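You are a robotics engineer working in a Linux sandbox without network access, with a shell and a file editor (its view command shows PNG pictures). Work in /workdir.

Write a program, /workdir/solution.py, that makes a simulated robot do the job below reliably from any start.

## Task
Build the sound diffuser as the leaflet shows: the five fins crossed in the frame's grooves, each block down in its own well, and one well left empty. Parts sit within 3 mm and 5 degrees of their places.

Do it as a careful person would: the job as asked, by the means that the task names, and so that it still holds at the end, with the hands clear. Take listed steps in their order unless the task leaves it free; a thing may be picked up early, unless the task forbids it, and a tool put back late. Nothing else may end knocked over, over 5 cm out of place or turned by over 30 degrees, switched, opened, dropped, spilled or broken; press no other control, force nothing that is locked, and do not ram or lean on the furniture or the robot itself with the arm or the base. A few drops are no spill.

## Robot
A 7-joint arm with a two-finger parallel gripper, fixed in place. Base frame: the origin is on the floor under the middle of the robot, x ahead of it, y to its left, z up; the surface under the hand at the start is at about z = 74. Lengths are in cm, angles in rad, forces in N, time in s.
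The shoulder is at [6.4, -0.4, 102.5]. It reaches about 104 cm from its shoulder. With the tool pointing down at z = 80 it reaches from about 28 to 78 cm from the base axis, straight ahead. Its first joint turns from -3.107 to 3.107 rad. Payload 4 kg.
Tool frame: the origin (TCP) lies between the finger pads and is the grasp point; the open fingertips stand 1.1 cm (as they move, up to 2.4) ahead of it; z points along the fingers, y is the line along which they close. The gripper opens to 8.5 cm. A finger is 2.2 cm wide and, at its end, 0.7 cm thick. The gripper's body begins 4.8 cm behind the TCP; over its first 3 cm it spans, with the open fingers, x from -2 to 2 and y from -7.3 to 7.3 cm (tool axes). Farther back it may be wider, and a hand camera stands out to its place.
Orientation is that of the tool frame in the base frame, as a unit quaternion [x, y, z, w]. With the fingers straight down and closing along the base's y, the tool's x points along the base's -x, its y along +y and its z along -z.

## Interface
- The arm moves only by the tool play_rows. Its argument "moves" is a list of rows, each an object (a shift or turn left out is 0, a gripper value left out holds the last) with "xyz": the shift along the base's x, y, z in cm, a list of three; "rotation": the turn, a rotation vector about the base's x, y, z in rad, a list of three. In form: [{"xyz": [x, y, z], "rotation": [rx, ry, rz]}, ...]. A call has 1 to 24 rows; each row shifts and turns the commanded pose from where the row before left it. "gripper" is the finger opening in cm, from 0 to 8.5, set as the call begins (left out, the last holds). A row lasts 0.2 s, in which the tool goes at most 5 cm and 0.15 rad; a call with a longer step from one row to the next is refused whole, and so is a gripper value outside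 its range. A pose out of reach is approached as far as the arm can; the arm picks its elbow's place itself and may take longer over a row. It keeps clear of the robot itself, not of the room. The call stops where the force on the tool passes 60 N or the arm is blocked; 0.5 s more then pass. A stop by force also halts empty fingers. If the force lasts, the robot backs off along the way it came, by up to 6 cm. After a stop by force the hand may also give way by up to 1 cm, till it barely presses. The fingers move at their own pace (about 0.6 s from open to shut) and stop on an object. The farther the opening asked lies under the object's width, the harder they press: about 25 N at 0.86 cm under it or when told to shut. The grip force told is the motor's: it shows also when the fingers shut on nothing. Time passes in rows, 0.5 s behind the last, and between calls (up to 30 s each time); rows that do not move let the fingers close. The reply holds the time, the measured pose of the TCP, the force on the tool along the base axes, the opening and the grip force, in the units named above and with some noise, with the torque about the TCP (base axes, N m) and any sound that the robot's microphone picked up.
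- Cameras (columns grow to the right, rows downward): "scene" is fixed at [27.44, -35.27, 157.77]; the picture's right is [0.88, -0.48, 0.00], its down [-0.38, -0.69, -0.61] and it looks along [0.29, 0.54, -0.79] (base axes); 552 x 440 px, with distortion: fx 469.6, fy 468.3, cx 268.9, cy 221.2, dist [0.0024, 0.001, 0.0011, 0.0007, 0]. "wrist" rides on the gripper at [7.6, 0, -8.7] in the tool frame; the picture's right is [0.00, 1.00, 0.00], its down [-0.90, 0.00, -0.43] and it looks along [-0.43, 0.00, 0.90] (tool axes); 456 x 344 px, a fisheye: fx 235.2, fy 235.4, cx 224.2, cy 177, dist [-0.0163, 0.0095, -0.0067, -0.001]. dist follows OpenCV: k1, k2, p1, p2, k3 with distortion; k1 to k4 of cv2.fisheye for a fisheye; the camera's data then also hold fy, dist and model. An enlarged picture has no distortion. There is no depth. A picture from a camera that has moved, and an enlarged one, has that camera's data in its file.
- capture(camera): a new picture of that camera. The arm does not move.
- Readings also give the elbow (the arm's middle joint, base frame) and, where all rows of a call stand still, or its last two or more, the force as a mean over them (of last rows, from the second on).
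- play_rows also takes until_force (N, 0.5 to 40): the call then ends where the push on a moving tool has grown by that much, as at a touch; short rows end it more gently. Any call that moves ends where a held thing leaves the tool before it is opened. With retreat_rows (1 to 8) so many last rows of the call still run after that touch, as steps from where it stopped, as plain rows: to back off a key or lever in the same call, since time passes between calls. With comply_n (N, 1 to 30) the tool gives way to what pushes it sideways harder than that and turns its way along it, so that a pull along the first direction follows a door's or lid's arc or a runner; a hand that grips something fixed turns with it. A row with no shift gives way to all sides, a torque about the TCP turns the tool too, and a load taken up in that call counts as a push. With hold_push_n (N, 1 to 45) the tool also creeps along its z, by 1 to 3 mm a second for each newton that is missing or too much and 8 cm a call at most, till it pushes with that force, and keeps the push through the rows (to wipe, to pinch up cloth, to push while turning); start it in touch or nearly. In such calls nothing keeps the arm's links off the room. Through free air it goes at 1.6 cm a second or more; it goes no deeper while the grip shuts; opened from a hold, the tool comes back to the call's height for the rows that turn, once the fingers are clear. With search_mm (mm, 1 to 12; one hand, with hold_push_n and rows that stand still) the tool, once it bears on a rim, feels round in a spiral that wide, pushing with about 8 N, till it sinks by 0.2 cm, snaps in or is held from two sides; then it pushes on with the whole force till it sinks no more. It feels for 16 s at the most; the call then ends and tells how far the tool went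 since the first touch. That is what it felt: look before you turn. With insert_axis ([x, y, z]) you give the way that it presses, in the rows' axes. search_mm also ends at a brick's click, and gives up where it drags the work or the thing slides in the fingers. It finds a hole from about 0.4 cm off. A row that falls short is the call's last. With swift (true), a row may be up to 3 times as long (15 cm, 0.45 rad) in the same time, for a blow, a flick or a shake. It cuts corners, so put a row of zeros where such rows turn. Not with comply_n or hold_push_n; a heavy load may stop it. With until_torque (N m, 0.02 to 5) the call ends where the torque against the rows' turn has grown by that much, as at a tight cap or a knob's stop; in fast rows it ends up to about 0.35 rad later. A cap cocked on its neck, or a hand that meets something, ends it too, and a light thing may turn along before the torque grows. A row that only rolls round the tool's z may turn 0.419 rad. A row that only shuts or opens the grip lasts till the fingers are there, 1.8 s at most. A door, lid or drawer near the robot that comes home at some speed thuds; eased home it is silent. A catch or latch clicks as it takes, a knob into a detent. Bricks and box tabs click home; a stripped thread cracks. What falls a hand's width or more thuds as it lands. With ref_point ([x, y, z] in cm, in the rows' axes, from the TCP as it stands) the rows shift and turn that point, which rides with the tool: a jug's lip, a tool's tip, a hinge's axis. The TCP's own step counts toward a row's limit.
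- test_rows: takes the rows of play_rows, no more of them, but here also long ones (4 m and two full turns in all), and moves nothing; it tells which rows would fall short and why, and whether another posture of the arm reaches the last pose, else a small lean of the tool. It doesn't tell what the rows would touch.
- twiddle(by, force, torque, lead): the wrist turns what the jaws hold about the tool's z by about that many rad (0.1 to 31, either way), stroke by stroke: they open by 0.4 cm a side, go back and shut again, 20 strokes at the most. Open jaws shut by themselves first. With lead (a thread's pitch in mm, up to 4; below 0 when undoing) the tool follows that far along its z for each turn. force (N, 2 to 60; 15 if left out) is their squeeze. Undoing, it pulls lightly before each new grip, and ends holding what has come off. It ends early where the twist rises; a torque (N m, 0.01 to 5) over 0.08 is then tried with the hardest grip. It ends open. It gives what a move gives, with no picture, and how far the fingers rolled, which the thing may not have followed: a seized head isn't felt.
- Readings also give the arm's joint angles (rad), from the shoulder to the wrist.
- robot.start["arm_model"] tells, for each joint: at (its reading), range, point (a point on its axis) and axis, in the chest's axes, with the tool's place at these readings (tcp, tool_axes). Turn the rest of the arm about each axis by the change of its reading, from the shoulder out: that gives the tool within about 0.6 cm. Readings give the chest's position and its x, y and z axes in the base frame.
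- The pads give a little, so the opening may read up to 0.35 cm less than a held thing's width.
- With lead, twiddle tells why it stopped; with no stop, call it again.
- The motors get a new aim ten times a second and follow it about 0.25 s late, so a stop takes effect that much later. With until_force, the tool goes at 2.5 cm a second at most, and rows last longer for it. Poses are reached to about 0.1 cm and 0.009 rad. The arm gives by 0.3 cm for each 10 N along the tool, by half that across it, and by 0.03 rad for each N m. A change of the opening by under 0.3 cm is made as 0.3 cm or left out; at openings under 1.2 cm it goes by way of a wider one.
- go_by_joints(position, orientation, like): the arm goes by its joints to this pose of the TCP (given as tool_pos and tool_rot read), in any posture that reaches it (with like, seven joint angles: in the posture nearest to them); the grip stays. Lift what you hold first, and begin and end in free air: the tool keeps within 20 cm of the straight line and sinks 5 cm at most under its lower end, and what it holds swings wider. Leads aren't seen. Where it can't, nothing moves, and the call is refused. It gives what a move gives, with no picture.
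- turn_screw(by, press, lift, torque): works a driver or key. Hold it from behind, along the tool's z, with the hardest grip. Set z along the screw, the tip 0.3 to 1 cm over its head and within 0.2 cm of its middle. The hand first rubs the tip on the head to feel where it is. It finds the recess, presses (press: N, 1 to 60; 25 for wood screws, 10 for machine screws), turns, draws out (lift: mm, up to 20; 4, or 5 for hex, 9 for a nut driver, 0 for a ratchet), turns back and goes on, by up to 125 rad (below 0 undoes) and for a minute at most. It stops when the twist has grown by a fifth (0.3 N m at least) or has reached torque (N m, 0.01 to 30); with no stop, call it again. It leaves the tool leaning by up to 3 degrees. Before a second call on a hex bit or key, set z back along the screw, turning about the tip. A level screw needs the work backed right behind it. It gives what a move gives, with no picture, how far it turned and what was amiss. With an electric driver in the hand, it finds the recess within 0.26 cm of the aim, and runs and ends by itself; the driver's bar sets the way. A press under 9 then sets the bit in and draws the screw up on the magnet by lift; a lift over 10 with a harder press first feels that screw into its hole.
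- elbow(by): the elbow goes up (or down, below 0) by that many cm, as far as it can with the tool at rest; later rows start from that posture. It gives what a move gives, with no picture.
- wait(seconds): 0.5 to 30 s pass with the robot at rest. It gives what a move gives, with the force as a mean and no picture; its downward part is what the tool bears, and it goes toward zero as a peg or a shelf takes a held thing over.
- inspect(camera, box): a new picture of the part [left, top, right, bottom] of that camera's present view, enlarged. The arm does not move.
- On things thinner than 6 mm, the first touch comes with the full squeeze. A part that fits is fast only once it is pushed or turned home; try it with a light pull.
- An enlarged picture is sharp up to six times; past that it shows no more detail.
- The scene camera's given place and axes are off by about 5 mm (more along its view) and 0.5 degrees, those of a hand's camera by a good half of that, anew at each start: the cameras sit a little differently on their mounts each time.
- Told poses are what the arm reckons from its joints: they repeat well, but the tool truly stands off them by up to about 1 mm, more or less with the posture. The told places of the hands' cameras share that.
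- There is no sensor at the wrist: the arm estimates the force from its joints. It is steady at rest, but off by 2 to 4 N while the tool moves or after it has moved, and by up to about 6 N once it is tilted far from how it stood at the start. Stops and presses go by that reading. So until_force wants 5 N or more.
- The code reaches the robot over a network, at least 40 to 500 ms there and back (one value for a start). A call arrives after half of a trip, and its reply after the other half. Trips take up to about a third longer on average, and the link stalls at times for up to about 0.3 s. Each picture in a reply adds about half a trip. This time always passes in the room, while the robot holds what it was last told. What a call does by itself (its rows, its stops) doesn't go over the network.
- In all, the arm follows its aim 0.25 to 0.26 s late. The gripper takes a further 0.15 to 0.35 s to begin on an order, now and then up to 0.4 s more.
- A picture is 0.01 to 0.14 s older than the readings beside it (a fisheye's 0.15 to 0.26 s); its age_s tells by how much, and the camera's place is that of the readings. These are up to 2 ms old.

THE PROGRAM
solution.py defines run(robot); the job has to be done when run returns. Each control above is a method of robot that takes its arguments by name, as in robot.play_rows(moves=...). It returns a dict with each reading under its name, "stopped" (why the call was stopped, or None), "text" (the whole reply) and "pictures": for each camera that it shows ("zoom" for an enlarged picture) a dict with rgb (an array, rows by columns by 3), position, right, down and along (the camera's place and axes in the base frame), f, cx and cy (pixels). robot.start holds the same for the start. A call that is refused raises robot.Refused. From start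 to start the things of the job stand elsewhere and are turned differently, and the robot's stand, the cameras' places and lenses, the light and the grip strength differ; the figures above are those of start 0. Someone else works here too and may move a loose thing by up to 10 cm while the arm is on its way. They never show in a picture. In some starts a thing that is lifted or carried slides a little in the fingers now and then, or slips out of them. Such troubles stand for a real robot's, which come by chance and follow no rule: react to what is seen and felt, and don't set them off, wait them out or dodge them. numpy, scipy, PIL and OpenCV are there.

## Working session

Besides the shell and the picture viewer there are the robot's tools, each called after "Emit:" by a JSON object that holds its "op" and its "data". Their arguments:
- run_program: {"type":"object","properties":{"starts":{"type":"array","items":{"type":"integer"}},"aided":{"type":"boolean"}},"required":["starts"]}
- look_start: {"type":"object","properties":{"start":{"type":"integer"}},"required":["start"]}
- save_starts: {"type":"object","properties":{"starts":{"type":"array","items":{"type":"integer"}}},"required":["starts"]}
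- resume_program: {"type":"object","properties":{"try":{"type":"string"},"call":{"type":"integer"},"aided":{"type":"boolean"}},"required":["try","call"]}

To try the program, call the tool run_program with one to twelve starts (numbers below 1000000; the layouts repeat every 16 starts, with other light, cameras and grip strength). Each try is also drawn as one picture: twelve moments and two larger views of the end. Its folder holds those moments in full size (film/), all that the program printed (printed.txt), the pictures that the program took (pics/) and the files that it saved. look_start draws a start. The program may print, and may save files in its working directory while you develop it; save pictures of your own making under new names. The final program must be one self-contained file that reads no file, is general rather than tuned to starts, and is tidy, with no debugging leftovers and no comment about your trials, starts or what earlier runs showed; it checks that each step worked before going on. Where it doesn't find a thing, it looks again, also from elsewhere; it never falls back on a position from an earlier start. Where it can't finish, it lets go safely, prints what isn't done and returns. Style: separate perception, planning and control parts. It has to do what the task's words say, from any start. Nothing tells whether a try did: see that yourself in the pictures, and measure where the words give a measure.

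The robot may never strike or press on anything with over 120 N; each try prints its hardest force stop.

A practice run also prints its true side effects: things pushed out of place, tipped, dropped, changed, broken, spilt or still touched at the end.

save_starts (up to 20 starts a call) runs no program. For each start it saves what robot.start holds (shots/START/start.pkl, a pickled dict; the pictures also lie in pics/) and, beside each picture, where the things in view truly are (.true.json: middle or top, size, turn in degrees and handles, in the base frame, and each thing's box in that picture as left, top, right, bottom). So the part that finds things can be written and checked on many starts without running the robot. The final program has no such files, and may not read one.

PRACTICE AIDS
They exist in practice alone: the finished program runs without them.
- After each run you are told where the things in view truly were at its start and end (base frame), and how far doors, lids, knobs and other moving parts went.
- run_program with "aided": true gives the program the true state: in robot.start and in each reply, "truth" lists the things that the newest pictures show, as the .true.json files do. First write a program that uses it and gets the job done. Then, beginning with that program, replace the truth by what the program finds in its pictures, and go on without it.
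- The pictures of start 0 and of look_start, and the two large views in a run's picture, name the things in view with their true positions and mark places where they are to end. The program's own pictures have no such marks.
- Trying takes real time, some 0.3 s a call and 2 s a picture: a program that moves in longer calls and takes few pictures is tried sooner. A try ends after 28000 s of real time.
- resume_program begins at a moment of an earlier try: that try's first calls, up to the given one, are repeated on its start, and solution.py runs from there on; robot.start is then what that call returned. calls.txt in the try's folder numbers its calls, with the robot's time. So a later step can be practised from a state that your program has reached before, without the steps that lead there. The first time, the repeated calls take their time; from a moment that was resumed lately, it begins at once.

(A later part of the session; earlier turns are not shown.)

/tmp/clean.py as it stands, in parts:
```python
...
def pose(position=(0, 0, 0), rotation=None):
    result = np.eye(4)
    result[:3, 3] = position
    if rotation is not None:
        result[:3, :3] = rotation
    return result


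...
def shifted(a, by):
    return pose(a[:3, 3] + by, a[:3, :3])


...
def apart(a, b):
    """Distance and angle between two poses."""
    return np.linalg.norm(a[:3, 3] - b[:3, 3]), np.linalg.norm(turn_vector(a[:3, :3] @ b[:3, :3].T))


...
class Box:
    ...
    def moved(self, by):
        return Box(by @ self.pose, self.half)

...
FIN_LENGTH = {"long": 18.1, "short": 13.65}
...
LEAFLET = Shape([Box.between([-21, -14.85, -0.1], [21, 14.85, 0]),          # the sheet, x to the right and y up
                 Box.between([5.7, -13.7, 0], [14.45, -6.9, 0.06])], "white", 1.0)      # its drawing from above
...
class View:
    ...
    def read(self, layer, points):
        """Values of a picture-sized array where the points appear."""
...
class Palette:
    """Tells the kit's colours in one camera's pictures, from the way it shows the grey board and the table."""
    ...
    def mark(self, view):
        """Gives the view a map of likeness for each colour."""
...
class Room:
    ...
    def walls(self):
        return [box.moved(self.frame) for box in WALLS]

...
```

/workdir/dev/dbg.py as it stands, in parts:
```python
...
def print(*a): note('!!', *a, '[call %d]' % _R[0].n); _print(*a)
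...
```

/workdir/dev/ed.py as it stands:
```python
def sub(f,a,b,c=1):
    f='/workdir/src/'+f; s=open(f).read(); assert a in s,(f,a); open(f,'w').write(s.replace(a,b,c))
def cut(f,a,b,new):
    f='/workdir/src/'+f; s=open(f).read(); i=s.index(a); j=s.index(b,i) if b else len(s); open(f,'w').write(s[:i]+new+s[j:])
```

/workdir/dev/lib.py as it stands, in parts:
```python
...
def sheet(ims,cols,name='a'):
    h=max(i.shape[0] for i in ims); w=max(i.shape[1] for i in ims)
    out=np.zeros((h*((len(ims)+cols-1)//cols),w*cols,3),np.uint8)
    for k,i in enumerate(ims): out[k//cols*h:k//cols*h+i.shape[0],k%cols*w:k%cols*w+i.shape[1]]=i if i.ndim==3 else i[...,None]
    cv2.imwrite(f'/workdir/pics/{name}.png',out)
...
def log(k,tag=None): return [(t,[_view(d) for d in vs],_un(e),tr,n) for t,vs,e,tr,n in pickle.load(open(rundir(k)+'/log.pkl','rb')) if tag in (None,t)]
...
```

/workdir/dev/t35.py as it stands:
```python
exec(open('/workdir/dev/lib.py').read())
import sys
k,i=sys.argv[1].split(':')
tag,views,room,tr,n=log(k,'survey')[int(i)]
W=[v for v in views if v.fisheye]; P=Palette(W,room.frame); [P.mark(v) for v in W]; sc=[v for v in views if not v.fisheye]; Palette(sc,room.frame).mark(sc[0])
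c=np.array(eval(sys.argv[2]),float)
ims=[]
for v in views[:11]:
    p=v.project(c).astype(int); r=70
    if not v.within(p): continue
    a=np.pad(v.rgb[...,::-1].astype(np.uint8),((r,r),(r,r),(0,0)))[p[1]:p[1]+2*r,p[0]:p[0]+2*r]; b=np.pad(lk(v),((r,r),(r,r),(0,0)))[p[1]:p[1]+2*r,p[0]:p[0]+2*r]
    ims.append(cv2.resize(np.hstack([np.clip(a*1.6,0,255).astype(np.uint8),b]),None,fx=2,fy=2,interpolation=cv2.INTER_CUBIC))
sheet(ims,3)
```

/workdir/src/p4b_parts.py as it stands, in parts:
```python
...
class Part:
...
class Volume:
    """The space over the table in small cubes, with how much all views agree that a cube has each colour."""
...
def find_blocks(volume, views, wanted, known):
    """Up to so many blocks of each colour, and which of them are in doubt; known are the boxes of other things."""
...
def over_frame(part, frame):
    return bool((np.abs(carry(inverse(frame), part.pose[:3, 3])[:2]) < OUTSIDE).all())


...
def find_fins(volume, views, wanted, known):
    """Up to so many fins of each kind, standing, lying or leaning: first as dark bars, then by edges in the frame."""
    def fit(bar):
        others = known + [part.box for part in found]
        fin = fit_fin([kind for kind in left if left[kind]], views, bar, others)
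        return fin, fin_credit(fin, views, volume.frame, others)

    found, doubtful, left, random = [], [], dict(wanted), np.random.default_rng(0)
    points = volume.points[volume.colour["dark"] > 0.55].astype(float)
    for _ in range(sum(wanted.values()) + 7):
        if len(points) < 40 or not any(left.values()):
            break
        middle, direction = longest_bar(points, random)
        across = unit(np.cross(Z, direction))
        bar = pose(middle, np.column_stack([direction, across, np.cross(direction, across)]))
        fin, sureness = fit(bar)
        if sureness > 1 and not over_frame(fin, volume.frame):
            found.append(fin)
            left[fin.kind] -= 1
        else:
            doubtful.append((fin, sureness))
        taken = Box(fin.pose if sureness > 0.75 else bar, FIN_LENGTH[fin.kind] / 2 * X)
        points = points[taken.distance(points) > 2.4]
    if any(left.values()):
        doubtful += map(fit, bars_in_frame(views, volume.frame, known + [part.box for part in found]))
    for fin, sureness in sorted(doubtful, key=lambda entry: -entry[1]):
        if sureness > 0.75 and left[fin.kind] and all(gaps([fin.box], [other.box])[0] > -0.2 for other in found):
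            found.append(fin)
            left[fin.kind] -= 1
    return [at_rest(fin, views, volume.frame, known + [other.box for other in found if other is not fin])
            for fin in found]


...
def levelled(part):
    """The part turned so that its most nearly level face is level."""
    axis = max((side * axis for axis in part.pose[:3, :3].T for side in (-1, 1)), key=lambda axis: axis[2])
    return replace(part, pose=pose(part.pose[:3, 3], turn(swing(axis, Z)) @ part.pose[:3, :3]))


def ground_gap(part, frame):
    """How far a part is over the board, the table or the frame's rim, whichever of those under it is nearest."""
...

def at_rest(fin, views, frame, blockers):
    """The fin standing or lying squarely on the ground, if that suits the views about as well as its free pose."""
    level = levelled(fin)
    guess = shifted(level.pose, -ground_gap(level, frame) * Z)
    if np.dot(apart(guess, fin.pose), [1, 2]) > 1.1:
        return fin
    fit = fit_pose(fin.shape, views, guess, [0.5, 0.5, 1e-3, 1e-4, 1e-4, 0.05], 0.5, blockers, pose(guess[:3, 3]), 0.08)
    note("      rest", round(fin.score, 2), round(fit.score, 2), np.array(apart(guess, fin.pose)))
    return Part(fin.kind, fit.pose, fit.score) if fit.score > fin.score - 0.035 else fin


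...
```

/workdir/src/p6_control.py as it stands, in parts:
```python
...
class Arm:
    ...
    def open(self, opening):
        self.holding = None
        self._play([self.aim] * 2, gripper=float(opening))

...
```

```bash
cd /workdir; cat src/p7_job.py; cat dev/t39.py
```

```text
# ======================================================================================================
# The job
# ======================================================================================================

# Where the wrist camera looks from and to, as seen from the frame; in calibration, with its turn about the sight line
CALIBRATION_VIEWS = [((6, 0, 22), 0), ((0, 9, 22), 1.5), ((-7, 4, 22), 2.3), ((0, -9, 22), -1.5), ((-8, -8, 19), -2.3)]
SURVEY_VIEWS = [((3, -8, 28), (0, -20, 0), 0.9), ((2, -34, 26), (-4, -22, 0), -0.3),
                ((-20, -26, 27), (-14, -22, 0), -1.3), ((-16, -8, 32), (-16, -2, 0), -1.5),
                ((6, 8, 30), (8, 22, 0), -1.5), ((-22, 14, 28), (-20, 24, 0), -1.5),
                ((-6, 24, 34), (-16, 24, 0), 0), ((12, 26, 32), (16, 32, 0), 0),
                ((0, 46, 30), (8, 32, 0), 1.0), ((-24, 42, 28), (-18, 28, 0), 0.8)]
LOOK_AGAIN = np.array([(0, 0, 0), (4, -6, -3)])     # shifts of the viewpoints, for a first look and a second


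class Job:
    def __init__(self, robot):
        self.arm = Arm(robot)
        self.room = None
        self.palettes = {}
        self.slots = []
        self.load = None            # the part in the fingers, with its pose as seen from the hand
        self.load_views = []        # wrist views of the load since it last moved in the fingers, as seen from the hand
        self.just_surveyed = False

    # ---- getting about

    def travel(self, target):
        """Goes to a pose by a clear route, with whatever the hand holds."""
        boxes = hand_boxes(self.arm.opening) + ([self.load.box] if self.load else [])
        route = plan_route(self.arm.aim, target, boxes, self.room)
        if not route:
            raise Trouble("found no clear way for the hand")
        self.arm.follow(*route)

    def straighten(self):
        """Takes the empty hand home and the arm into its plain posture."""
        arm, home = self.arm, self.room.home()
        try:
            self.travel(home)
        except Trouble:
            arm.feel(drawn_in(shifted(arm.aim, max(0, home[2, 3] - arm.aim[2, 3]) * Z)), 25)
        arm.go_home(bearing(home[:3, 3]))

    def view_from(self, eye, target, yaw=None):
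        """Takes the wrist camera to a viewpoint. Tells whether there was one within reach."""
        tool = plan_view(eye, target, hand_yaw(self.arm.aim) if yaw is None else yaw, self.room)
        if tool is not None:
            self.travel(tool)
        return tool is not None

    def glance(self, camera):
        return self.palettes[camera].mark(self.arm.look(camera))

    # ---- finding things

    def locate_frame(self):
        """Finds the frame roughly: in the scene picture, or else from the hand over several parts of the table."""
        fit = find_frame(self.arm.look("scene"))
        for azimuth in (0, 0.5, -0.5, 1.0, -1.0):
            if fit.score > 0.45:
                self.arm.go_home(bearing(fit.pose[:3, 3]))
                return fit.pose
            self.arm.go_home(azimuth)
            self.arm.follow([self.arm.aim @ spun(0.5 * Y)])
            fit = max((find_frame(self.arm.look(camera)) for camera in ("scene", "wrist")), key=lambda fit: fit.score)
        raise Trouble("did not find the frame")

    def measure_frame(self):
        """Finds the frame exactly, and by it the true place of the wrist camera."""
        arm, frame = self.arm, self.locate_frame()
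        self.room = room = Room(frame, clutter=[Box.between([-45, -60, -5], [35, 60, 8.5]).moved(frame),
                                                Box.between([20, -30, -5], [40, 30, 22]).moved(frame)])
        for offset in LOOK_AGAIN:
            self.view_from(carry(frame, offset + [-4, 0, 27]), frame[:3, 3])
            fit = find_frame(arm.look("wrist"))
            room.frame = near = fit.pose if fit.score > 0.45 else frame
            room.clutter[0] = Box.between([-45, -60, -5], [35, 60, 6.5]).moved(near)
            outline = carry(near, FRAME.hull.grown(1.0).corners())
            views = [arm.look("wrist", outline) for eye, yaw in CALIBRATION_VIEWS
                     if self.view_from(carry(near, offset / 2 + eye), near[:3, 3], bearing(near[:3, 3]) + yaw)]
            mount, exact, score = calibrate_mount(views, near)
            note("frame", exact[:3, 3], round(score, 2), len(views), "mount", mount[:3, 3])
            if score > 0.55:
                arm.mounts["wrist"], room.frame = mount, exact
                return
        raise Trouble("could not measure the frame")

    def align_scene_camera(self):
        """Finds the true place of the scene camera, with the arm out of its sight line if need be."""
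        frame, results = self.room.frame, [(pose(), 0.3)]
        for azimuth in (0.7, -0.7, 0):
            self.travel(home_pose(bearing(frame[:3, 3]) + azimuth))
            results.append(calibrate_scene(self.arm.look("scene", carry(frame, FRAME.hull.grown(4).corners())), frame))
            if results[-1][1] > 0.6:
                break
        self.arm.mounts["scene"] = max(results, key=lambda result: result[1])[0]

    def read_leaflet(self):
        """Finds the leaflet and reads from it which block goes where."""
        room = self.room
        for side in (-14, -5, -22, 4):
            eye, target = carry(room.frame, [[4, side, 30], [10, side + 4, 0]])
            self.view_from(eye, target, heading(-room.frame[:3, 1]))
            views = {camera: self.arm.look(camera) for camera in ("wrist", "scene")}
            self.palettes = {camera: Palette([view], room.frame) for camera, view in views.items()}
            fit = find_leaflet(list(views.values()), room.frame)
            plans = [read_plan(views[camera], self.palettes[camera], fit.pose) for camera in views]
            note("leaflet", carry(inverse(room.frame), fit.pose[:3, 3]), round(fit.score, 2), [bool(plan) for plan in plans])
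            plans = [plan for plan in plans if plan]
            if fit.score > 0.45 and plans and plans[0] == plans[-1]:
                room.leaflet, room.clutter = fit.pose, room.clutter[:1]
                self.slots = slots_in_order(plans[0])
                return
        raise Trouble("could not read the leaflet")

    def survey(self):
        """Looks over the whole table for the parts that are not in yet; again from elsewhere if any is in doubt."""
        room, arm, views = self.room, self.arm, []
        arm.open(FULL_OPENING)
        for offset in LOOK_AGAIN:
            room.clutter = [Box.between([-45, -60, -5], [35, 60, 8.5]).moved(room.frame)]
            views += [arm.look("wrist") for eye, target, yaw in SURVEY_VIEWS
                      if self.view_from(carry(room.frame, offset + eye), carry(room.frame, target),
                                        bearing(carry(room.frame, eye)) + yaw)]
            self.palettes["wrist"] = Palette(views, room.frame)
            if self.take_stock([self.palettes["wrist"].mark(view) for view in views] + [self.glance("scene")]):
                break
        room.loose = [self.examine(part) if part.kind in FIN_LENGTH and part.pose[2, 2] < 0.995 else part
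                      for part in room.loose]
        self.just_surveyed = True

    def examine(self, fin):
        """A fin that does not stand upright, measured anew in enlarged views from three sides."""
        room, middle = self.room, fin.pose[:3, 3]
        along = unit(fin.pose[:3, 0] * [1, 1, 0])
        eyes = [middle + 10 * turn(angle * Z) @ along + 23 * Z for angle in (1.2, 3.1, -1.2)]
        views = [self.palettes["wrist"].mark(self.arm.look("wrist", fin.box.grown(2.5).skin(2.0)))
                 for eye in eyes if self.view_from(eye, middle)]
        others = room.walls() + room.parts(fin)
        near = fit_fin([fin.kind], views, fin.pose, others) if len(views) > 1 else fin
        keep("examine", views, (fin, near))
        note("    examined", fin.pose[:3, 3], round(fin.score, 2), near.pose[:3, 3], round(near.score, 2), np.array(apart(fin.pose, near.pose)), len(views))
        return settled(near, room.frame) if near.score > 0.4 and is_free(near, others) else fin

    def take_stock(self, views):
        """Notes where the parts are, by views from all round. Tells whether each was found beyond doubt."""
        room = self.room
        known = room.walls() + [part.box for part in room.placed.values()]
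        for slot in self.open_slots():          # a part may have slipped into its place
            part = fit_seated(slot, views, room.frame, known, 0.06)
            if not part:
                break
            room.placed[slot] = part
            known.append(part.box)
        known.append(LEAFLET.hull.moved(room.leaflet))
        wanted, volume = Counter(slot.kind for slot in self.open_slots()), Volume(views, room.frame, known)
        blocks, in_doubt = find_blocks(volume, views, wanted, known)
        sure = all(any(old.kind == block.kind and apart(old.pose, block.pose)[0] < 0.4 for old in room.loose)
                   for block in in_doubt)
        for block in blocks:
            volume.forget(block.box.grown(1.0), ["dark"])
        known += [block.box for block in blocks]
        fins = find_fins(volume, views, {kind: wanted[kind] for kind in FIN_LENGTH}, known)
        room.loose = [settled(part, room.frame) for part in blocks + fins]
        room.clutter, room.bare_spots = find_clutter(volume, blocks), find_bare_spots(views, room.frame)
        keep("survey", views, room)
        return sure and len(room.loose) == wanted.total()

    def open_slots(self):
        return [slot for slot in self.slots if slot not in self.room.placed]

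    def check_parts(self):
        """Raises Trouble if a loose part that should be in plain view has gone."""
        room, views = self.room, [self.glance("wrist"), self.glance("scene")]
        for part in room.loose:
            if has_gone(part, views, room.walls() + room.parts(part)):
                raise Trouble(f"one of the {part.kind} parts is not where it was")

    # ---- handling parts

    def pick(self, move):
        """Takes hold of a part and lifts it."""
        arm, room, grasp = self.arm, self.room, move.grasp
        target = move.origin @ grasp.tool
        arm.open(move.opening)
        self.travel(move.stand_off())
        if not self.just_surveyed:
            self.check_parts()
        self.just_surveyed = False
        arm.feel(target, 10 if grasp.margin > 0 else 20)
        if apart(arm.tool, target)[0] > 0.5:
            raise Trouble("the fingers met something on the way down")
        if not arm.shut(*([grasp.width] * 2 if grasp.square else (FIN_THICKNESS, DEPTH))):
            raise Trouble("the fingers did not close on the part")
        self.load = Part(move.part.kind, centred(inverse(arm.tool) @ move.origin, grasp))
        room.loose.remove(move.part)
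        self.lift()
        self.load_views = []
        if move.slot and self.load.kind in FIN_LENGTH:        # its ends show best here, away from the frame
            self.load_views = [arm.look("wrist", self.load_points()).realign(arm.tool, pose())]

    def load_points(self):
        return self.load.box.moved(self.arm.tool).grown(0.6).skin(2.0)

    def lift(self):
        """Raises the held part off what it stands on, and out of the frame."""
        arm = self.arm
        box = self.load.box.moved(arm.tool)
        inside = gaps([box], [FRAME.hull.moved(self.room.frame)])[0] < 0
        height = max(2, self.room.frame[2, 3] + 0.5 - box.corners()[:, 2].min()) if inside else 2
        if arm.feel(drawn_in(shifted(arm.aim, height * Z)), 15):
            raise Trouble("the part does not come up")

    def let_go(self):
        """Opens the fingers and draws them away. Gives the part as it was left."""
        arm, left = self.arm, Part(self.load.kind, self.arm.tool @ self.load.pose, 0.5)
        arm.open(arm.opening + 0.8)
        self.load = None
        arm.feel(drawn_in(backed_off(arm.aim, 4)), 15)
        return left

    def gauge(self, frame=None):
        """Measures the held part anew. Given about where the frame is, gives it as the wrist camera has it now."""
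        arm, room, load = self.arm, self.room, self.load
        box, others, points = load.box.moved(arm.tool), room.parts(), self.load_points()
        views = [arm.look("wrist", points)]
        if frame is not None:
            points = np.concatenate([points, carry(frame, FRAME.hull.skin(4.0))])
            views += [arm.look("wrist", points), arm.look("scene", points)]
            frame, from_afar = align_on_frame(views[1], views[2], frame, room.frame, others + [box])
            views = views[:2] if from_afar is None else views
        else:
            views.append(arm.look("scene", points))
        fit = fit_held(load, arm.tool, views, others + room.walls(), 0.06 if frame is None else 0.03)
        keep("gauge", views, (load, arm.tool, frame, fit.pose, others))
        if load.kind in FIN_LENGTH and frame is not None:
            earlier = [view.realign(pose(), arm.tool) for view in self.load_views]
            keep("earlier", earlier, None)
            unmoved = fit_unmoved(load, arm.tool, views, earlier, others + room.walls())
            note("      unmoved", round(unmoved.score, 2), round(fit.score, 2), (inverse(unmoved.pose) @ fit.pose)[:3, 3], turn_vector((inverse(unmoved.pose) @ fit.pose)[:3, :3]) * 1000)
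            fit, earlier = (unmoved, earlier[:3]) if unmoved.score > fit.score - 0.05 else (fit, [])
            self.load_views = [view.realign(arm.tool, pose()) for view in earlier + views[:1]]
        note("    held", (change := inverse(load.pose) @ inverse(arm.tool) @ fit.pose)[:3, 3], turn_vector(change[:3, :3]) * 1000, round(fit.score, 2), fit.count, len(views))
        if fit.score < 0.3:
            raise Trouble("the part is not to be seen in the fingers")
        load.pose = inverse(arm.tool) @ fit.pose
        return frame

    def set_down(self, goal, measure):
        """Stands or lays the held part on a resting place."""
        arm = self.arm
        self.travel(drawn_in(shifted(goal, (2 + SAG) * Z) @ inverse(self.load.pose)))
        if measure:
            self.gauge()
        arm.follow([shifted(goal, 1.0 * Z) @ inverse(self.load.pose)])
        if measure and self.load.kind in FIN_LENGTH and lean(goal[:3, 1]) < 0.1:
            arm.feel(shifted(arm.aim, -0.75 * Z), 8, 0.3)       # held by its edges, it bears no push
        elif arm.feel(shifted(arm.aim, -3 * Z), 8, 0.3):
            arm.feel(shifted(arm.aim, 0.1 * Z), 20)
        else:
            raise Trouble("found nothing to set the part on")
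        note("    set down", (arm.tool @ self.load.pose - goal)[:3, 3])
        self.room.loose.append(settled(self.let_go(), self.room.frame))

    def insert(self, move):
        """Puts the held part into its slot, measuring it against the frame before each stage of the way."""
        arm, room, load, slot = self.arm, self.room, self.load, move.slot
        seat = shifted(inverse(room.frame) @ move.goal, play_offset(slot, room))
        foot = load.shape.hull.corners()[::2]

        def tool_at(depth):
            return frame @ shifted(seat, (DEPTH - depth) * Z) @ inverse(load.pose)

        def depths():
            return -carry(inverse(frame) @ arm.tool @ load.pose, foot)[:, 2]

        frame, clear = room.frame, hover_height(slot, room)
        self.travel(drawn_in(tool_at(-clear - SAG)))
        frame = self.gauge(frame)
        for attempt in range(6):
            if np.isinf(strain(tool_at(-0.5), 0.1)):
                raise Trouble("the part has turned too far in the fingers")
            arm.follow([drawn_in(tool_at(np.clip(depths().max(), -clear, -0.6)))])
            if arm.feel(tool_at(-0.5), 8):
                note("    met something above the rim", depths())
                arm.feel(drawn_in(shifted(arm.aim, Z)), 25)
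                frame = self.gauge(frame)
                continue
            frame = self.gauge(frame)
            arm.settle(tool_at(-0.35), carry(load.pose, foot))
            along, across = (0.16 + 0.04 * min(attempt, 3)) * (frame @ seat)[:3, :2].T
            for top, bottom in tight_passes(slot.kind, attempt):
                arm.feel(tool_at(top), 12, 0.2)
                arm.sway(tool_at(top), tool_at(bottom), across, along)
                frame = self.gauge(frame)
                note("    stage", bottom, depths(), arm.force)
                if depths().min() < bottom - 0.45:
                    break
            else:
                arm.feel(tool_at(DEPTH + 0.6), 8, 0.25)
                note("    down", attempt, depths(), arm.force)
                if depths().max() > DEPTH - 0.3:
                    arm.feel(shifted(arm.aim, 0.15 * Z), 20)
                    self.let_go()
                    return
            arm.feel(shifted(arm.aim, (depths().max() + 0.8) * Z), 25)
            frame = self.gauge(frame)
        raise Trouble(f"the {slot} does not go in")

    def confirm(self, slot):
        """Looks whether a part sits in its slot, and notes how it sits."""
        arm, room = self.arm, self.room
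        box = SHAPES[slot.kind].hull.moved(room.frame @ slot.nominal())
        arm.follow([drawn_in(shifted(arm.aim, 3 * Z))])
        arm.open(FULL_OPENING)
        points = np.concatenate([box.corners(), carry(room.frame, FRAME.hull.skin(4.0))])
        views = [arm.look("wrist", points), arm.look("scene", points)]
        frame, from_afar = align_on_frame(*views, room.frame, room.frame, room.parts() + [box])
        if from_afar is not None:
            room.track(from_afar)
        part = fit_seated(slot, views[:1] if from_afar is None else views, frame, room.walls() + room.parts())
        keep("confirm", views, (slot, frame, part))
        if not part:
            raise Trouble(f"the {slot} does not sit right")
        room.placed[slot] = replace(part, pose=room.frame @ inverse(frame) @ part.pose)

    def review(self):
        """Looks at the finished work from above, and opens again each well whose block is plainly not in it."""
        arm, room = self.arm, self.room
        self.view_from(carry(room.frame, [-3, 0, 30]), room.frame[:3, 3])
        points = carry(room.frame, FRAME.hull.grown(np.array([1, 1, 8])).skin(4.0))
        views = [arm.look("wrist", points), arm.look("scene", points)]
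        gone = [slot for slot, part in room.placed.items()
                if slot.kind in BLOCK_LENGTH and has_gone(part, views, room.walls() + room.parts(part))]
        for slot in gone:
            del room.placed[slot]
        if gone:
            raise Trouble("not all blocks are in their wells")

    def put_away(self):
        """Puts the held part on a resting place; if there is no way there, lowers it till it bears and lets go."""
        arm = self.arm
        try:
            self.lift()
            held = replace(self.load, pose=arm.tool @ self.load.pose)
            self.set_down(plan_rest(held, arm.tool, arm.opening, self.room), measure=True)
        except Trouble:
            note("  put_away", __import__("sys").exc_info()[1])
            if arm.holding:
                arm.feel(shifted(arm.aim, -30 * Z), 8)
                self.let_go()

    def withdraw(self):
        """Frees the hand and takes it home."""
        arm = self.arm
        if arm.holding:
            self.put_away()
        self.load = None
        arm.open(min(arm.opening + 0.8, FULL_OPENING))
        if self.room:
            arm.feel(drawn_in(backed_off(arm.aim, 4)), 20)
            arm.feel(drawn_in(shifted(arm.aim, max(0, self.room.frame[2, 3] + 14 - arm.aim[2, 3]) * Z)), 20)
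            self.straighten()

    # ---- the whole

    def advance(self, slot):
        """Makes one carry toward filling a slot."""
        if self.arm.crooked():
            note("  crooked", self.arm.joints)
            self.straighten()
        move = plan_next(slot, self.room)
        note(slot, move.part.kind, move.part.pose[:3, 3], "pitch", round(np.degrees(np.arcsin(move.grasp.tool[0, 2]))), "at", move.grasp.tool[:3, 3], "cost", round(move.cost, 1), "" if move.slot else "PARK", "" if move.slot else move.goal[:3, 3])
        self.pick(move)
        if move.slot:
            self.insert(move)
            self.confirm(slot)
        else:
            self.set_down(move.goal, measure=move.grasp.square)
            if not move.grasp.square:
                self.survey()

    def build(self):
        """Follows the leaflet step by step; after any mishap, frees the hand and looks at everything again."""
        self.measure_frame()
        self.align_scene_camera()
        self.read_leaflet()
        self.survey()
        self.room.clips = [clip.moved(levelled(fin).pose) for fin in self.room.loose for clip in CLIPS
                           if fin.kind in FIN_LENGTH and fin.pose[2, 2] > 0.95]
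        tries, upset = Counter(), False
        while self.open_slots():
            slot = self.open_slots()[0]
            tries[slot] += 1
            if tries[slot] > 16:
                raise Trouble(f"gave up on the {slot}")
            try:
                if upset:
                    self.withdraw()
                    self.survey()
                    upset = False
                else:
                    self.advance(slot)
                if not self.open_slots():
                    self.review()
            except Trouble as trouble:
                print(f"{slot}: {trouble}")
                upset = True


def run(robot):
    job = Job(robot)
    try:
        job.build()
    except Trouble as trouble:
        print(f"Stopped: {trouble}. Not done: {', '.join(map(str, job.open_slots())) or 'everything'}.")
    try:
        job.withdraw()
    except Trouble as trouble:
        print(f"Could not take the hand home: {trouble}.")
# fin finder regression on logged surveys
exec(open('/workdir/dev/lib.py').read())
import sys
V='-v' in sys.argv
def note(*a):
    if V: print(*a)
def one(name,views,room,tr):
    W=[v for v in views if v.fisheye]; P=Palette(W,room.frame); [P.mark(v) for v in W]; sc=[v for v in views if not v.fisheye]; Palette(sc,room.frame).mark(sc[0])
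    known=room.walls()+[p.box for p in room.placed.values()]+[LEAFLET.hull.moved(room.leaflet)]
    wanted={k:STOCK[k]-sum(s.kind==k for s in room.placed) for k in FIN_LENGTH}
    if not sum(wanted.values()): return
    t0=time.time(); vol=Volume(views,room.frame,known); B=[b for b in room.loose if b.kind in BLOCK_LENGTH]
    for b in B: vol.forget(b.box.grown(1.0),['dark'])
    F=[settled(f,room.frame) for f in find_fins(vol,views,wanted,known+[b.box for b in B])]
    out=[]
    for f in F:
        T=[t for t in tr or [] if f.kind+' fin' in t['name']]
        tilt=np.degrees(np.arccos(np.clip(f.pose[2,2],-1,1)))
        if not T: out.append(f'{f.kind[0]}{f.pose[:3,3].round(1)} t{tilt:.0f} s{f.score:.2f}'); continue
        t=min(T,key=lambda t:np.linalg.norm(t['centre']-f.pose[:3,3])); e=f.pose[:3,3]-t['centre']
        if np.abs(e).max()>.3 or abs(tilt-t['tilt'])>4 or t['tilt']>0: out.append(f"{f.kind[0]} e{e.round(2)} t{tilt:.0f}/{t['tilt']} s{f.score:.2f}")
    print(name,len(views),f'{len(F)}/{sum(wanted.values())}','MISSING' if len(F)<sum(wanted.values()) else '',' | '.join(out),f'{time.time()-t0:.0f}s',flush=True)
for a in sys.argv[1:]:
    if a=='-v': continue
    k,_,i=a.partition(':')
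    for d in sorted(glob.glob('/workdir/runs/'+k)):
        S=log(os.path.basename(d),'survey')
        for j,(tag,views,room,tr,n) in enumerate(S):
            if (i=='' and j<7) or (i!='' and j==int(i)): one(f'{os.path.basename(d)}:{j}',views,room,tr)
```

```bash
cd /workdir; cat src/p0_head.py src/p6_control.py; cat dev/dbg.py
```

```text
"""Builds the sound diffuser: five fins crossed in the frame, then eleven blocks in their wells.

Parts of this file: geometry, models of the kit and the hand, perception, planning, control, the job.
Lengths are in cm, angles in rad, forces in N. A pose is a 4 x 4 matrix.
"""
import itertools
from collections import Counter
from dataclasses import dataclass, field, replace
from functools import cached_property, lru_cache

import cv2
import numpy as np
from scipy import ndimage
from scipy.optimize import least_squares, linear_sum_assignment
from scipy.spatial import cKDTree
from scipy.spatial.transform import Rotation


class Trouble(Exception):
    """A step did not work out."""


# ======================================================================================================
# Control
# ======================================================================================================

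class Arm:
    """Moves the hand, works the fingers and takes pictures."""

    def __init__(self, robot):
        self.robot = robot
        self.mounts = {"wrist": pose(), "scene": pose()}    # how each camera truly sits on its mount
        self.holding = None                                 # the width of what is in the fingers
        self._read(robot.start)
        self.aim = self.tool                                # where the rows played so far have sent the hand

    def _call(self, control, **arguments):
        try:
            return getattr(self.robot, control)(**arguments)
        except self.robot.Refused as refusal:
            raise Trouble(f"{control} was refused: {refusal}")

    def _read(self, reply):
        self.tool = pose(reply["tool_pos"], Rotation.from_quat(reply["tool_rot"]).as_matrix())
        self.opening, self.joints = reply["opening"], np.array(reply["joint angles"])
        self.elbow, self.stopped = np.array(reply["elbow"]), reply["stopped"]
        self.force = np.array(reply["contact_force"])

    def _play(self, path, **options):
        """Plays a path in as many calls as it takes, until one is stopped or falls short."""
        for first in range(0, len(path), 24):
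            poses = [self.aim, *path[first:first + 24]]
            rows = [{"xyz": (b[:3, 3] - a[:3, 3]).tolist(), "rotation": turn_vector(b[:3, :3] @ a[:3, :3].T).tolist()}
                    for a, b in zip(poses, poses[1:])]
            self._read(self._call("play_rows", moves=rows, **options))
            self.aim = poses[-1]
            if self.stopped:
                passed = [between(a, b, share) for a, b in zip(poses, poses[1:]) for share in np.linspace(0, 1, 21)]
                self.aim = min(passed, key=lambda tool: np.dot(apart(tool, self.tool), [1, 10]))
                note("      stopped:", self.stopped[:90], self.force, np.array(apart(self.aim, self.tool)))
            short = np.dot(apart(self.aim, self.tool), [1, 10])
            if short > 0.9:
                note("      off aim", np.array(apart(self.aim, self.tool)), self.joints)
                self.aim = self.tool
            if self.holding and self.opening < self.holding - min(0.5, 0.6 * self.holding):
                self.holding = None
                raise Trouble("the part slipped out of the fingers")
            if self.stopped or short > 2:
                return

    def follow(self, *legs):
        """Follows lists of poses through free air, with a pause at the end of each."""
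        path = []
        for leg in filter(None, legs):
            for tool in leg:
                path += steps(path[-1] if path else self.aim, tool, 4.0, 0.14)
            path += [leg[-1]]
        self._play(path)
        if self.stopped or (path and apart(self.tool, path[-1])[0] > 1.0):
            raise Trouble(f"the arm did not get there: {self.stopped or 'it fell short'}")
        self.aim = between(self.aim, self.tool, 0.25)

    def feel(self, target, force, pace=0.5):
        """Moves slowly and stops at a touch. Tells whether it was stopped."""
        self._play(steps(self.aim, target, pace, 0.04), until_force=force)
        return bool(self.stopped)

    def settle(self, target, points):
        """Brings points of the hand exactly over their places; the joints stick, so it may take a few runs."""
        for _ in range(5):
            above = shifted(target, 0.5 * Z)
            self.follow(steps(self.aim, above, 0.6, 0.04), steps(above, target, 0.25, 0.04))
            miss = np.abs(carry(self.tool, points) - carry(target, points))[:, :2].max()
            note("        miss", (carry(self.tool, points) - carry(target, points))[[0, -1], :2].ravel() * 100)
            if miss < 0.035:
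                break
        note("      settle", _ + 1, round(miss, 3))

    def sway(self, start, end, across, along):
        """Goes slowly from start to end, swaying to and fro by two shifts, so that a held part drops into its gap."""
        shares = np.arange(1, 49) / 48
        waves = np.sin(2 * np.pi * np.outer(shares, [8, 3])) * ramp(shares, 1.0, 0.75)[:, None]
        self._play([shifted(between(start, end, share), wave @ [across, along]) for share, wave in zip(shares, waves)],
                   until_force=25)

    def open(self, opening):
        self.holding = None
        self._play([self.aim] * 2, gripper=float(opening))

    def shut(self, least, most):
        """Grips a thing whose width lies between these. Tells whether it is there."""
        self._play([self.aim] * 5, gripper=max(least - 1.0, 0.0))
        if least - min(0.4, 0.6 * least) < self.opening < most + 0.4:
            self.holding = least
        return bool(self.holding)

    def _by_joints(self, tool, like):
        try:
            self._read(self.robot.go_by_joints(position=tool[:3, 3].tolist(), like=like,
                                               orientation=Rotation.from_matrix(tool[:3, :3]).as_quat().tolist()))
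        except self.robot.Refused:
            return False
        self.aim = self.tool
        return True

    def go_home(self, azimuth):
        """From free air well over the table into the plain posture, with the elbow up and the wrist untwisted."""
        home = home_pose(azimuth)
        if self.joints[5] < 0:          # a wrist that is bent backward can only be unwound while it is straight
            joint = pose(wrist(home) - 6 * unit((home[:3, 3] - SHOULDER) * [1, 1, 0]), home[:3, :3])
            straight, bent = (joint @ spun(angle * Y) @ pose(HAND_LENGTH * Z) for angle in (1.25, 1.0))
            self.follow([straight])
            self._by_joints(bent, [-azimuth, 0.1, 0, 1.8, 0, 0.3, 0])
        if not self._by_joints(home, [-azimuth, 0.3, 0, 1.45, 0, 1.4, 0]):
            self.follow([home])

    def crooked(self):
        """Whether the posture has drifted from the plain one that the plans count on."""
        sideways = np.cross(Z, unit((wrist(self.tool) - SHOULDER) * [1, 1, 0])) @ (self.elbow - SHOULDER)
        return abs(sideways) > 9 or self.joints[5] < 0 or abs(self.joints[4]) > 2.2

    def _hiding(self, camera):
        """The boxes of the robot that may hide things from a camera."""
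        hand = [box.grown(np.array([0.25, 0.05, 0.25])).moved(self.tool) for box in hand_boxes(self.opening)]
        if camera == "wrist":
            return hand[:1 - len(HAND_BODY)]
        joints = [SHOULDER - 30 * Z, SHOULDER, self.elbow, wrist(self.tool)]
        return hand + [limb(a, b, 6.0) for a, b in zip(joints, joints[1:])]

    def look(self, camera, points=None):
        """A view of all that the camera sees, or enlarged around some points."""
        if points is None:
            picture = self._call("capture", camera=camera)["pictures"][camera]
        else:
            whole = dict(self.robot.start["pictures"][camera])
            if camera == "wrist":
                right, down, along, position = (self.tool @ CAMERA_ON_HAND)[:3].T
                whole.update(right=right, down=down, along=along, position=position)
            view, border = View(whole, self.mounts[camera]), np.array([70, 0] if camera == "wrist" else [0, 0])
            pixels = view.project(points)
            low = np.clip(pixels.min(0) - 5, border, view.size - border - 30)
            high = np.clip(pixels.max(0) + 5, low + 30, view.size - border)
            picture = self._call("inspect", camera=camera, box=[int(v) for v in (*low, *high)])["pictures"]["zoom"]
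        return View(picture, self.mounts[camera], self._hiding(camera))




import pickle, time, traceback, copy, os
np.set_printoptions(precision=2, suppress=True, linewidth=220)
_LOG, _NOTES, _CALLS = [], [], []
def note(*a): _NOTES.append(' '.join(str(x) for x in a))
def _pack(v): return dict({k: x for k, x in v.__dict__.items() if k not in ('likeness', 'clear', 'rgb', 'hand')}, rgb=v.rgb.astype(np.uint8), hand=[(b.pose, b.half) for b in v.hand])
def _plain(x):
    if isinstance(x, (Part, Box, Slot, Room)): return ('@', type(x).__name__, _plain(dict(x.__dict__)))
    if isinstance(x, dict): return {(_plain(k) if not isinstance(k, Slot) else (k.kind, k.index)): _plain(v) for k, v in x.items()}
    if isinstance(x, (list, tuple)): return [_plain(v) for v in x]
    return copy.deepcopy(x)
_R = []
def keep(tag, views, extra):
    _LOG.append((tag, [_pack(v) for v in views], _plain(extra), _R[0].truth, len(_NOTES)))
    if tag == 'survey':
        note('survey', len(views), len(extra.loose), 'clutter', len(extra.clutter), 'spots', len(extra.bare_spots))
        for p in extra.loose: note('   ', p.kind, p.pose[:3, 3], round(np.degrees(np.arccos(np.clip(p.pose[2, 2], -1, 1)))), round(p.score, 2))
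class _Spy:
    def __init__(s, r): s.r, s.n, s.truth, s.start, s.Refused = r, 0, None, r.start, r.Refused
    def __getattr__(s, name):
        def call(**k):
            out = getattr(s.r, name)(**k); s.n += 1
            if out.get('truth'): s.truth = out['truth']
            t = out.get('text', '')
            if 'joint angles' in out: _CALLS.append((s.n, name, len(k.get('moves', [])), out['tool_pos'], out['tool_rot'], out['joint angles'], out['elbow'], out['contact_force'], out['opening'], out['stopped'], len(_NOTES), out['torque']))
            for w in ('thud', 'click', 'heard', 'sound'):
                if w in t.lower(): note('      SOUND', [l for l in t.split('\n') if w in l.lower()][0][:150]); break
            if 'search_mm' in k: note('      ', t[:300].replace('\n', ' '))
            return out
        return call
_run = run
_print = print
def print(*a): note('!!', *a, '[call %d]' % _R[0].n); _print(*a)
def run(robot):
    _R.append(_Spy(robot)); t = time.time()
    try: _run(_R[0])
    except Exception: note(traceback.format_exc()); _print(traceback.format_exc()[-500:])
    note('calls', _R[0].n, 'time', round(time.time() - t), 'cpu', round(time.process_time()))
    open('notes.txt', 'w').write('\n'.join(_NOTES) + '\n')
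    pickle.dump(_CALLS, open('calls.pkl', 'wb'))
    pickle.dump(_LOG, open('log.pkl', 'wb'))
```

```bash
cd /workdir; nproc; time python3 dev/t39.py -v 022_start131:0 2>&1 | tail -40
```

```text
2
      cand long [ 49.744 -25.049  76.4  ] 0.5 dark 0.85 notch 0.5 True True
      cand short [ 69.831 -25.124  76.329] 0.57 dark 0.94 notch 0.5 True True
      cand long [ 54.775 -25.101  76.208] 0.51 dark 0.76 notch 0.5 True True
      cand short [ 59.838 -25.112  76.169] 0.53 dark 0.76 notch 0.5 True True
      cand short [ 57.641 -19.464  86.639] 0.26 dark 0.36 notch 0.48 False True
      cand short [ 61.303 -23.219  80.557] 0.24 dark 0.43 notch 0.05 True True
      cand short [ 53.389 -26.155  84.237] 0.25 dark 0.4 notch -0.05 False True
      cand short [ 64.655 -26.037  79.748] 0.31 dark 0.45 notch 0.39 True True
      cand short [69.44  30.842 80.098] 0.24 dark 0.51 notch 0.0 True False
      cand short [59.958 44.431 77.139] 0.18 dark 0.37 notch 0.2 True True
      cand short [ 58.477 -20.15   82.589] 0.21 dark 0.16 notch 0.08 False True
      cand short [56.333  2.65  87.031] 0.16 dark 0.35 notch 0.06 False True
      cand short [53.54  -1.438 77.25 ] 0.43 dark 0.18 notch 0.0 True False
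      cand short [53.424 -3.269 79.243] 0.3 dark 0.02 notch 0.29 True True
      cand short [ 60.754 -10.593  78.982] 0.31 dark 0.05 notch 0.3 True False
      cand short [60.743 -9.805 77.527] 0.35 dark 0.18 notch 0.34 True False
      cand short [53.511 -3.221 77.245] 0.43 dark 0.15 notch 0.0 True False
      cand short [53.538  1.198 77.213] 0.43 dark 0.16 notch 0.0 True False
      cand short [ 60.787 -10.801  77.768] 0.32 dark 0.25 notch 0.08 True False
      cand short [60.211 -9.039 76.965] 0.59 dark 0.6 notch 0.05 True True
      cand short [60.776 -9.798 77.558] 0.35 dark 0.18 notch 0.32 True False
      cand short [53.486 -3.475 77.878] 0.2 dark 0.16 notch 0.06 True False
      rest 0.5 0.49 [0.244 0.03 ]
      rest 0.57 0.53 [0.172 0.04 ]
      rest 0.51 0.5 [0.051 0.029]
      rest 0.53 0.52 [0.012 0.028]
      rest 0.59 0.41 [0.008 0.522]
022_start131:0 11 5/5  s e[ 0.51 15.96  0.76] t30/0 s0.59 106s
real	1m49.157s
user	1m44.297s
sys	0m0.577s
```

```bash
cd /workdir; cp -r src src_bak_1215; cat > /tmp/e.py <<'EOF'
exec(open('/workdir/dev/ed.py').read())
f='p4b_parts.py'
sub(f,'''    """Up to so many fins of each kind, standing, lying or leaning: first as dark bars, then by edges in the frame."""
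''','''    """Up to so many fins of each kind, and which of them are in doubt: as dark bars, then by edges in the frame."""
''')
sub(f,'''        fin, sureness = fit(bar)
        if sureness > 1 and not over_frame(fin, volume.frame):
''','''        fin, sureness = fit(bar)
        if sureness < 0.75 and not over_frame(fin, volume.frame):       # dark things side by side seem taller
            fin, sureness = max((fin, sureness), fit(grounded(Part(fin.kind, bar), volume.frame)), key=lambda a: a[1])
        if sureness > 1 and not over_frame(fin, volume.frame):
''')
sub(f,'''    for fin, sureness in sorted(doubtful, key=lambda entry: -entry[1]):
''','''    certain = len(found)
    for fin, sureness in sorted(doubtful, key=lambda entry: -entry[1]):
''')
sub(f,'''    return [at_rest(fin, views, volume.frame, known + [other.box for other in found if other is not fin])
            for fin in found]
''','''    found = [at_rest(fin, views, volume.frame, known + [other.box for other in found if other is not fin])
             for fin in found]
    return found, found[certain:]
''')
sub(f,'''def at_rest(fin, views, frame, blockers):
    """The fin standing or lying squarely on the ground, if that suits the views about as well as its free pose."""
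    level = levelled(fin)
    guess = shifted(level.pose, -ground_gap(level, frame) * Z)
''','''def grounded(part, frame):
    """The nearest pose in which a part stands or lies squarely on the ground."""
    level = levelled(part)
    return shifted(level.pose, -ground_gap(level, frame) * Z)


def at_rest(fin, views, frame, blockers):
    """The fin standing or lying squarely on the ground, if that suits the views about as well as its free pose."""
    guess = grounded(fin, frame)
''')
f='p7_job.py'
sub(f,'''        blocks, in_doubt = find_blocks(volume, views, wanted, known)
        sure = all(any(old.kind == block.kind and apart(old.pose, block.pose)[0] < 0.4 for old in room.loose)
                   for block in in_doubt)
''','''        blocks, doubtful_blocks = find_blocks(volume, views, wanted, known)
''')
sub(f,'''        fins = find_fins(volume, views, {kind: wanted[kind] for kind in FIN_LENGTH}, known)
''','''        fins, doubtful_fins = find_fins(volume, views, {kind: wanted[kind] for kind in FIN_LENGTH}, known)
        sure = all(any(old.kind == part.kind and apart(old.pose, part.pose)[0] < 0.4 for old in room.loose)
                   for part in doubtful_blocks + doubtful_fins)
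''')
EOF
python3 /tmp/e.py; sed -i 's/for f in find_fins(vol,views,wanted,known+\[b.box for b in B\])\]/for f in find_fins(vol,views,wanted,known+[b.box for b in B])[0]]/' dev/t39.py; cat dev/lib.py | head -30; time python3 dev/t39.py -v 022_start131:0 2>&1 | tail -40
```

```text
import glob,pickle,os,time
_src=''.join(open(f).read() for f in sorted(glob.glob('/workdir/src/p*.py')))
open('/workdir/dev/_all.py','w').write(_src)
exec(compile(_src,'/workdir/dev/_all.py','exec'))
np.set_printoptions(precision=3,suppress=True,linewidth=200)
def draw(view,shape,T,im=None,scale=2,col=(0,255,0),blockers=()):
    if im is None: im=cv2.resize(view.rgb[...,::-1].astype(np.uint8),None,fx=scale,fy=scale,interpolation=cv2.INTER_CUBIC)
    s=EdgeSearch(view,shape,T,0.1,blockers)
    if s.count:
        s.match(T,0.045)
        for p,m in zip(view.project(s.start),s.merit):
            q=(p+.5)*scale-.5
            cv2.circle(im,(int(q[0]*16),int(q[1]*16)),16,col if m>.25 else (0,0,255),-1,cv2.LINE_AA,4)
    return im
def wire(view,box,im,scale=2,col=(255,0,255)):
    c=box.corners()
    for i in range(8):
        for j in (1,2,4):
            if not i&j:
                p=((view.project(np.linspace(c[i],c[i|j],6))+.5)*scale-.5)
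                cv2.polylines(im,[(p*16).astype(np.int32)],False,col,1,cv2.LINE_AA,4)
    return im
def big(view,scale=2): return cv2.resize(view.rgb[...,::-1].astype(np.uint8),None,fx=scale,fy=scale,interpolation=cv2.INTER_CUBIC)
def sheet(ims,cols,name='a'):
    h=max(i.shape[0] for i in ims); w=max(i.shape[1] for i in ims)
    out=np.zeros((h*((len(ims)+cols-1)//cols),w*cols,3),np.uint8)
    for k,i in enumerate(ims): out[k//cols*h:k//cols*h+i.shape[0],k%cols*w:k%cols*w+i.shape[1]]=i if i.ndim==3 else i[...,None]
    cv2.imwrite(f'/workdir/pics/{name}.png',out)
SURVEYS=sorted(glob.glob('/workdir/runs/00[56]_*/log.pkl'))
def load(f):
      cand long [ 49.744 -25.049  76.4  ] 0.5 dark 0.85 notch 0.5 True True
      cand short [ 69.831 -25.124  76.329] 0.57 dark 0.94 notch 0.5 True True
      cand long [ 54.775 -25.101  76.208] 0.51 dark 0.76 notch 0.5 True True
      cand short [ 59.838 -25.112  76.169] 0.53 dark 0.76 notch 0.5 True True
      cand short [ 57.641 -19.464  86.639] 0.26 dark 0.36 notch 0.48 False True
      cand short [ 56.969 -22.967  76.379] 0.16 dark 0.05 notch 0.0 True True
      cand short [ 61.303 -23.219  80.557] 0.24 dark 0.43 notch 0.05 True True
      cand short [ 61.126 -23.077  81.961] 0.16 dark 0.21 notch 0.13 True True
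      cand short [ 53.389 -26.155  84.237] 0.25 dark 0.4 notch -0.05 False True
      cand short [ 53.651 -26.347  76.585] 0.17 dark 0.18 notch 0.0 True True
      cand short [ 64.655 -26.037  79.748] 0.31 dark 0.45 notch 0.39 True True
      cand short [ 64.767 -26.957  75.797] 0.31 dark 0.47 notch 0.0 True True
      cand short [69.44  30.842 80.098] 0.24 dark 0.51 notch 0.0 True False
      cand short [68.881 30.952 81.5  ] 0.21 dark 0.34 notch 0.0 True False
      cand short [59.958 44.431 77.139] 0.18 dark 0.37 notch 0.2 True True
      cand short [60.069 44.745 75.666] 0.2 dark 0.31 notch 0.08 True True
      cand short [ 58.477 -20.15   82.589] 0.21 dark 0.16 notch 0.08 False True
      cand short [ 58.809 -20.162  76.015] 0.13 dark 0.1 notch 0.32 True True
      cand short [56.333  2.65  87.031] 0.16 dark 0.35 notch 0.06 False True
      cand short [53.54  -1.438 77.25 ] 0.43 dark 0.18 notch 0.0 True False
      cand short [53.424 -3.269 79.243] 0.3 dark 0.02 notch 0.29 True True
      cand short [ 60.754 -10.593  78.982] 0.31 dark 0.05 notch 0.3 True False
      cand short [60.743 -9.805 77.527] 0.35 dark 0.18 notch 0.34 True False
      cand short [53.511 -3.221 77.245] 0.43 dark 0.15 notch 0.0 True False
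      cand short [53.538  1.198 77.213] 0.43 dark 0.16 notch 0.0 True False
      cand short [ 60.787 -10.801  77.768] 0.32 dark 0.25 notch 0.08 True False
      cand short [60.211 -9.039 76.965] 0.59 dark 0.6 notch 0.05 True True
      cand short [60.776 -9.798 77.558] 0.35 dark 0.18 notch 0.32 True False
      cand short [53.486 -3.475 77.878] 0.2 dark 0.16 notch 0.06 True False
      rest 0.5 0.49 [0.244 0.03 ]
      rest 0.57 0.53 [0.172 0.04 ]
      rest 0.51 0.5 [0.051 0.029]
      rest 0.53 0.52 [0.012 0.028]
      rest 0.59 0.41 [0.008 0.522]
022_start131:0 11 5/5  s e[ 0.51 15.96  0.76] t30/0 s0.59 101s
real	1m41.983s
user	1m41.708s
sys	0m0.407s
```

```bash
cd /workdir; python3 dev/t35.py 022_start131:0 "(62,-25,77)" 2>&1 | tail -3; cat > /tmp/v.py <<'EOF'
exec(open('/workdir/dev/lib.py').read())
def note(*a): pass
tag,views,room,tr,n=log('022_start131','survey')[0]
W=[v for v in views if v.fisheye]; P=Palette(W,room.frame); [P.mark(v) for v in W]; sc=[v for v in views if not v.fisheye]; Palette(sc,room.frame).mark(sc[0])
known=room.walls()+[LEAFLET.hull.moved(room.leaflet)]
vol=Volume(views,room.frame,known)
d=vol.colour['dark']
print(room.frame[:3,3],d.shape)
ims=[cv2.resize((d[25:95,:60,k]*255).astype(np.uint8),None,fx=4,fy=4,interpolation=0) for k in range(0,18)]
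sheet(ims,6,'b')
for t in tr:
    if 'fin' in t['name']: print(t['name'],t['centre'])
EOF
python3 /tmp/v.py
```

```text
[60.744 -0.985 78.257] (115, 174, 27)
long fin [49.7, -25.0, 76.2]
long fin [54.7, -25.0, 76.2]
short fin [59.7, -25.0, 76.2]
short fin [64.7, -25.0, 76.2]
short fin [69.7, -25.0, 76.2]
```

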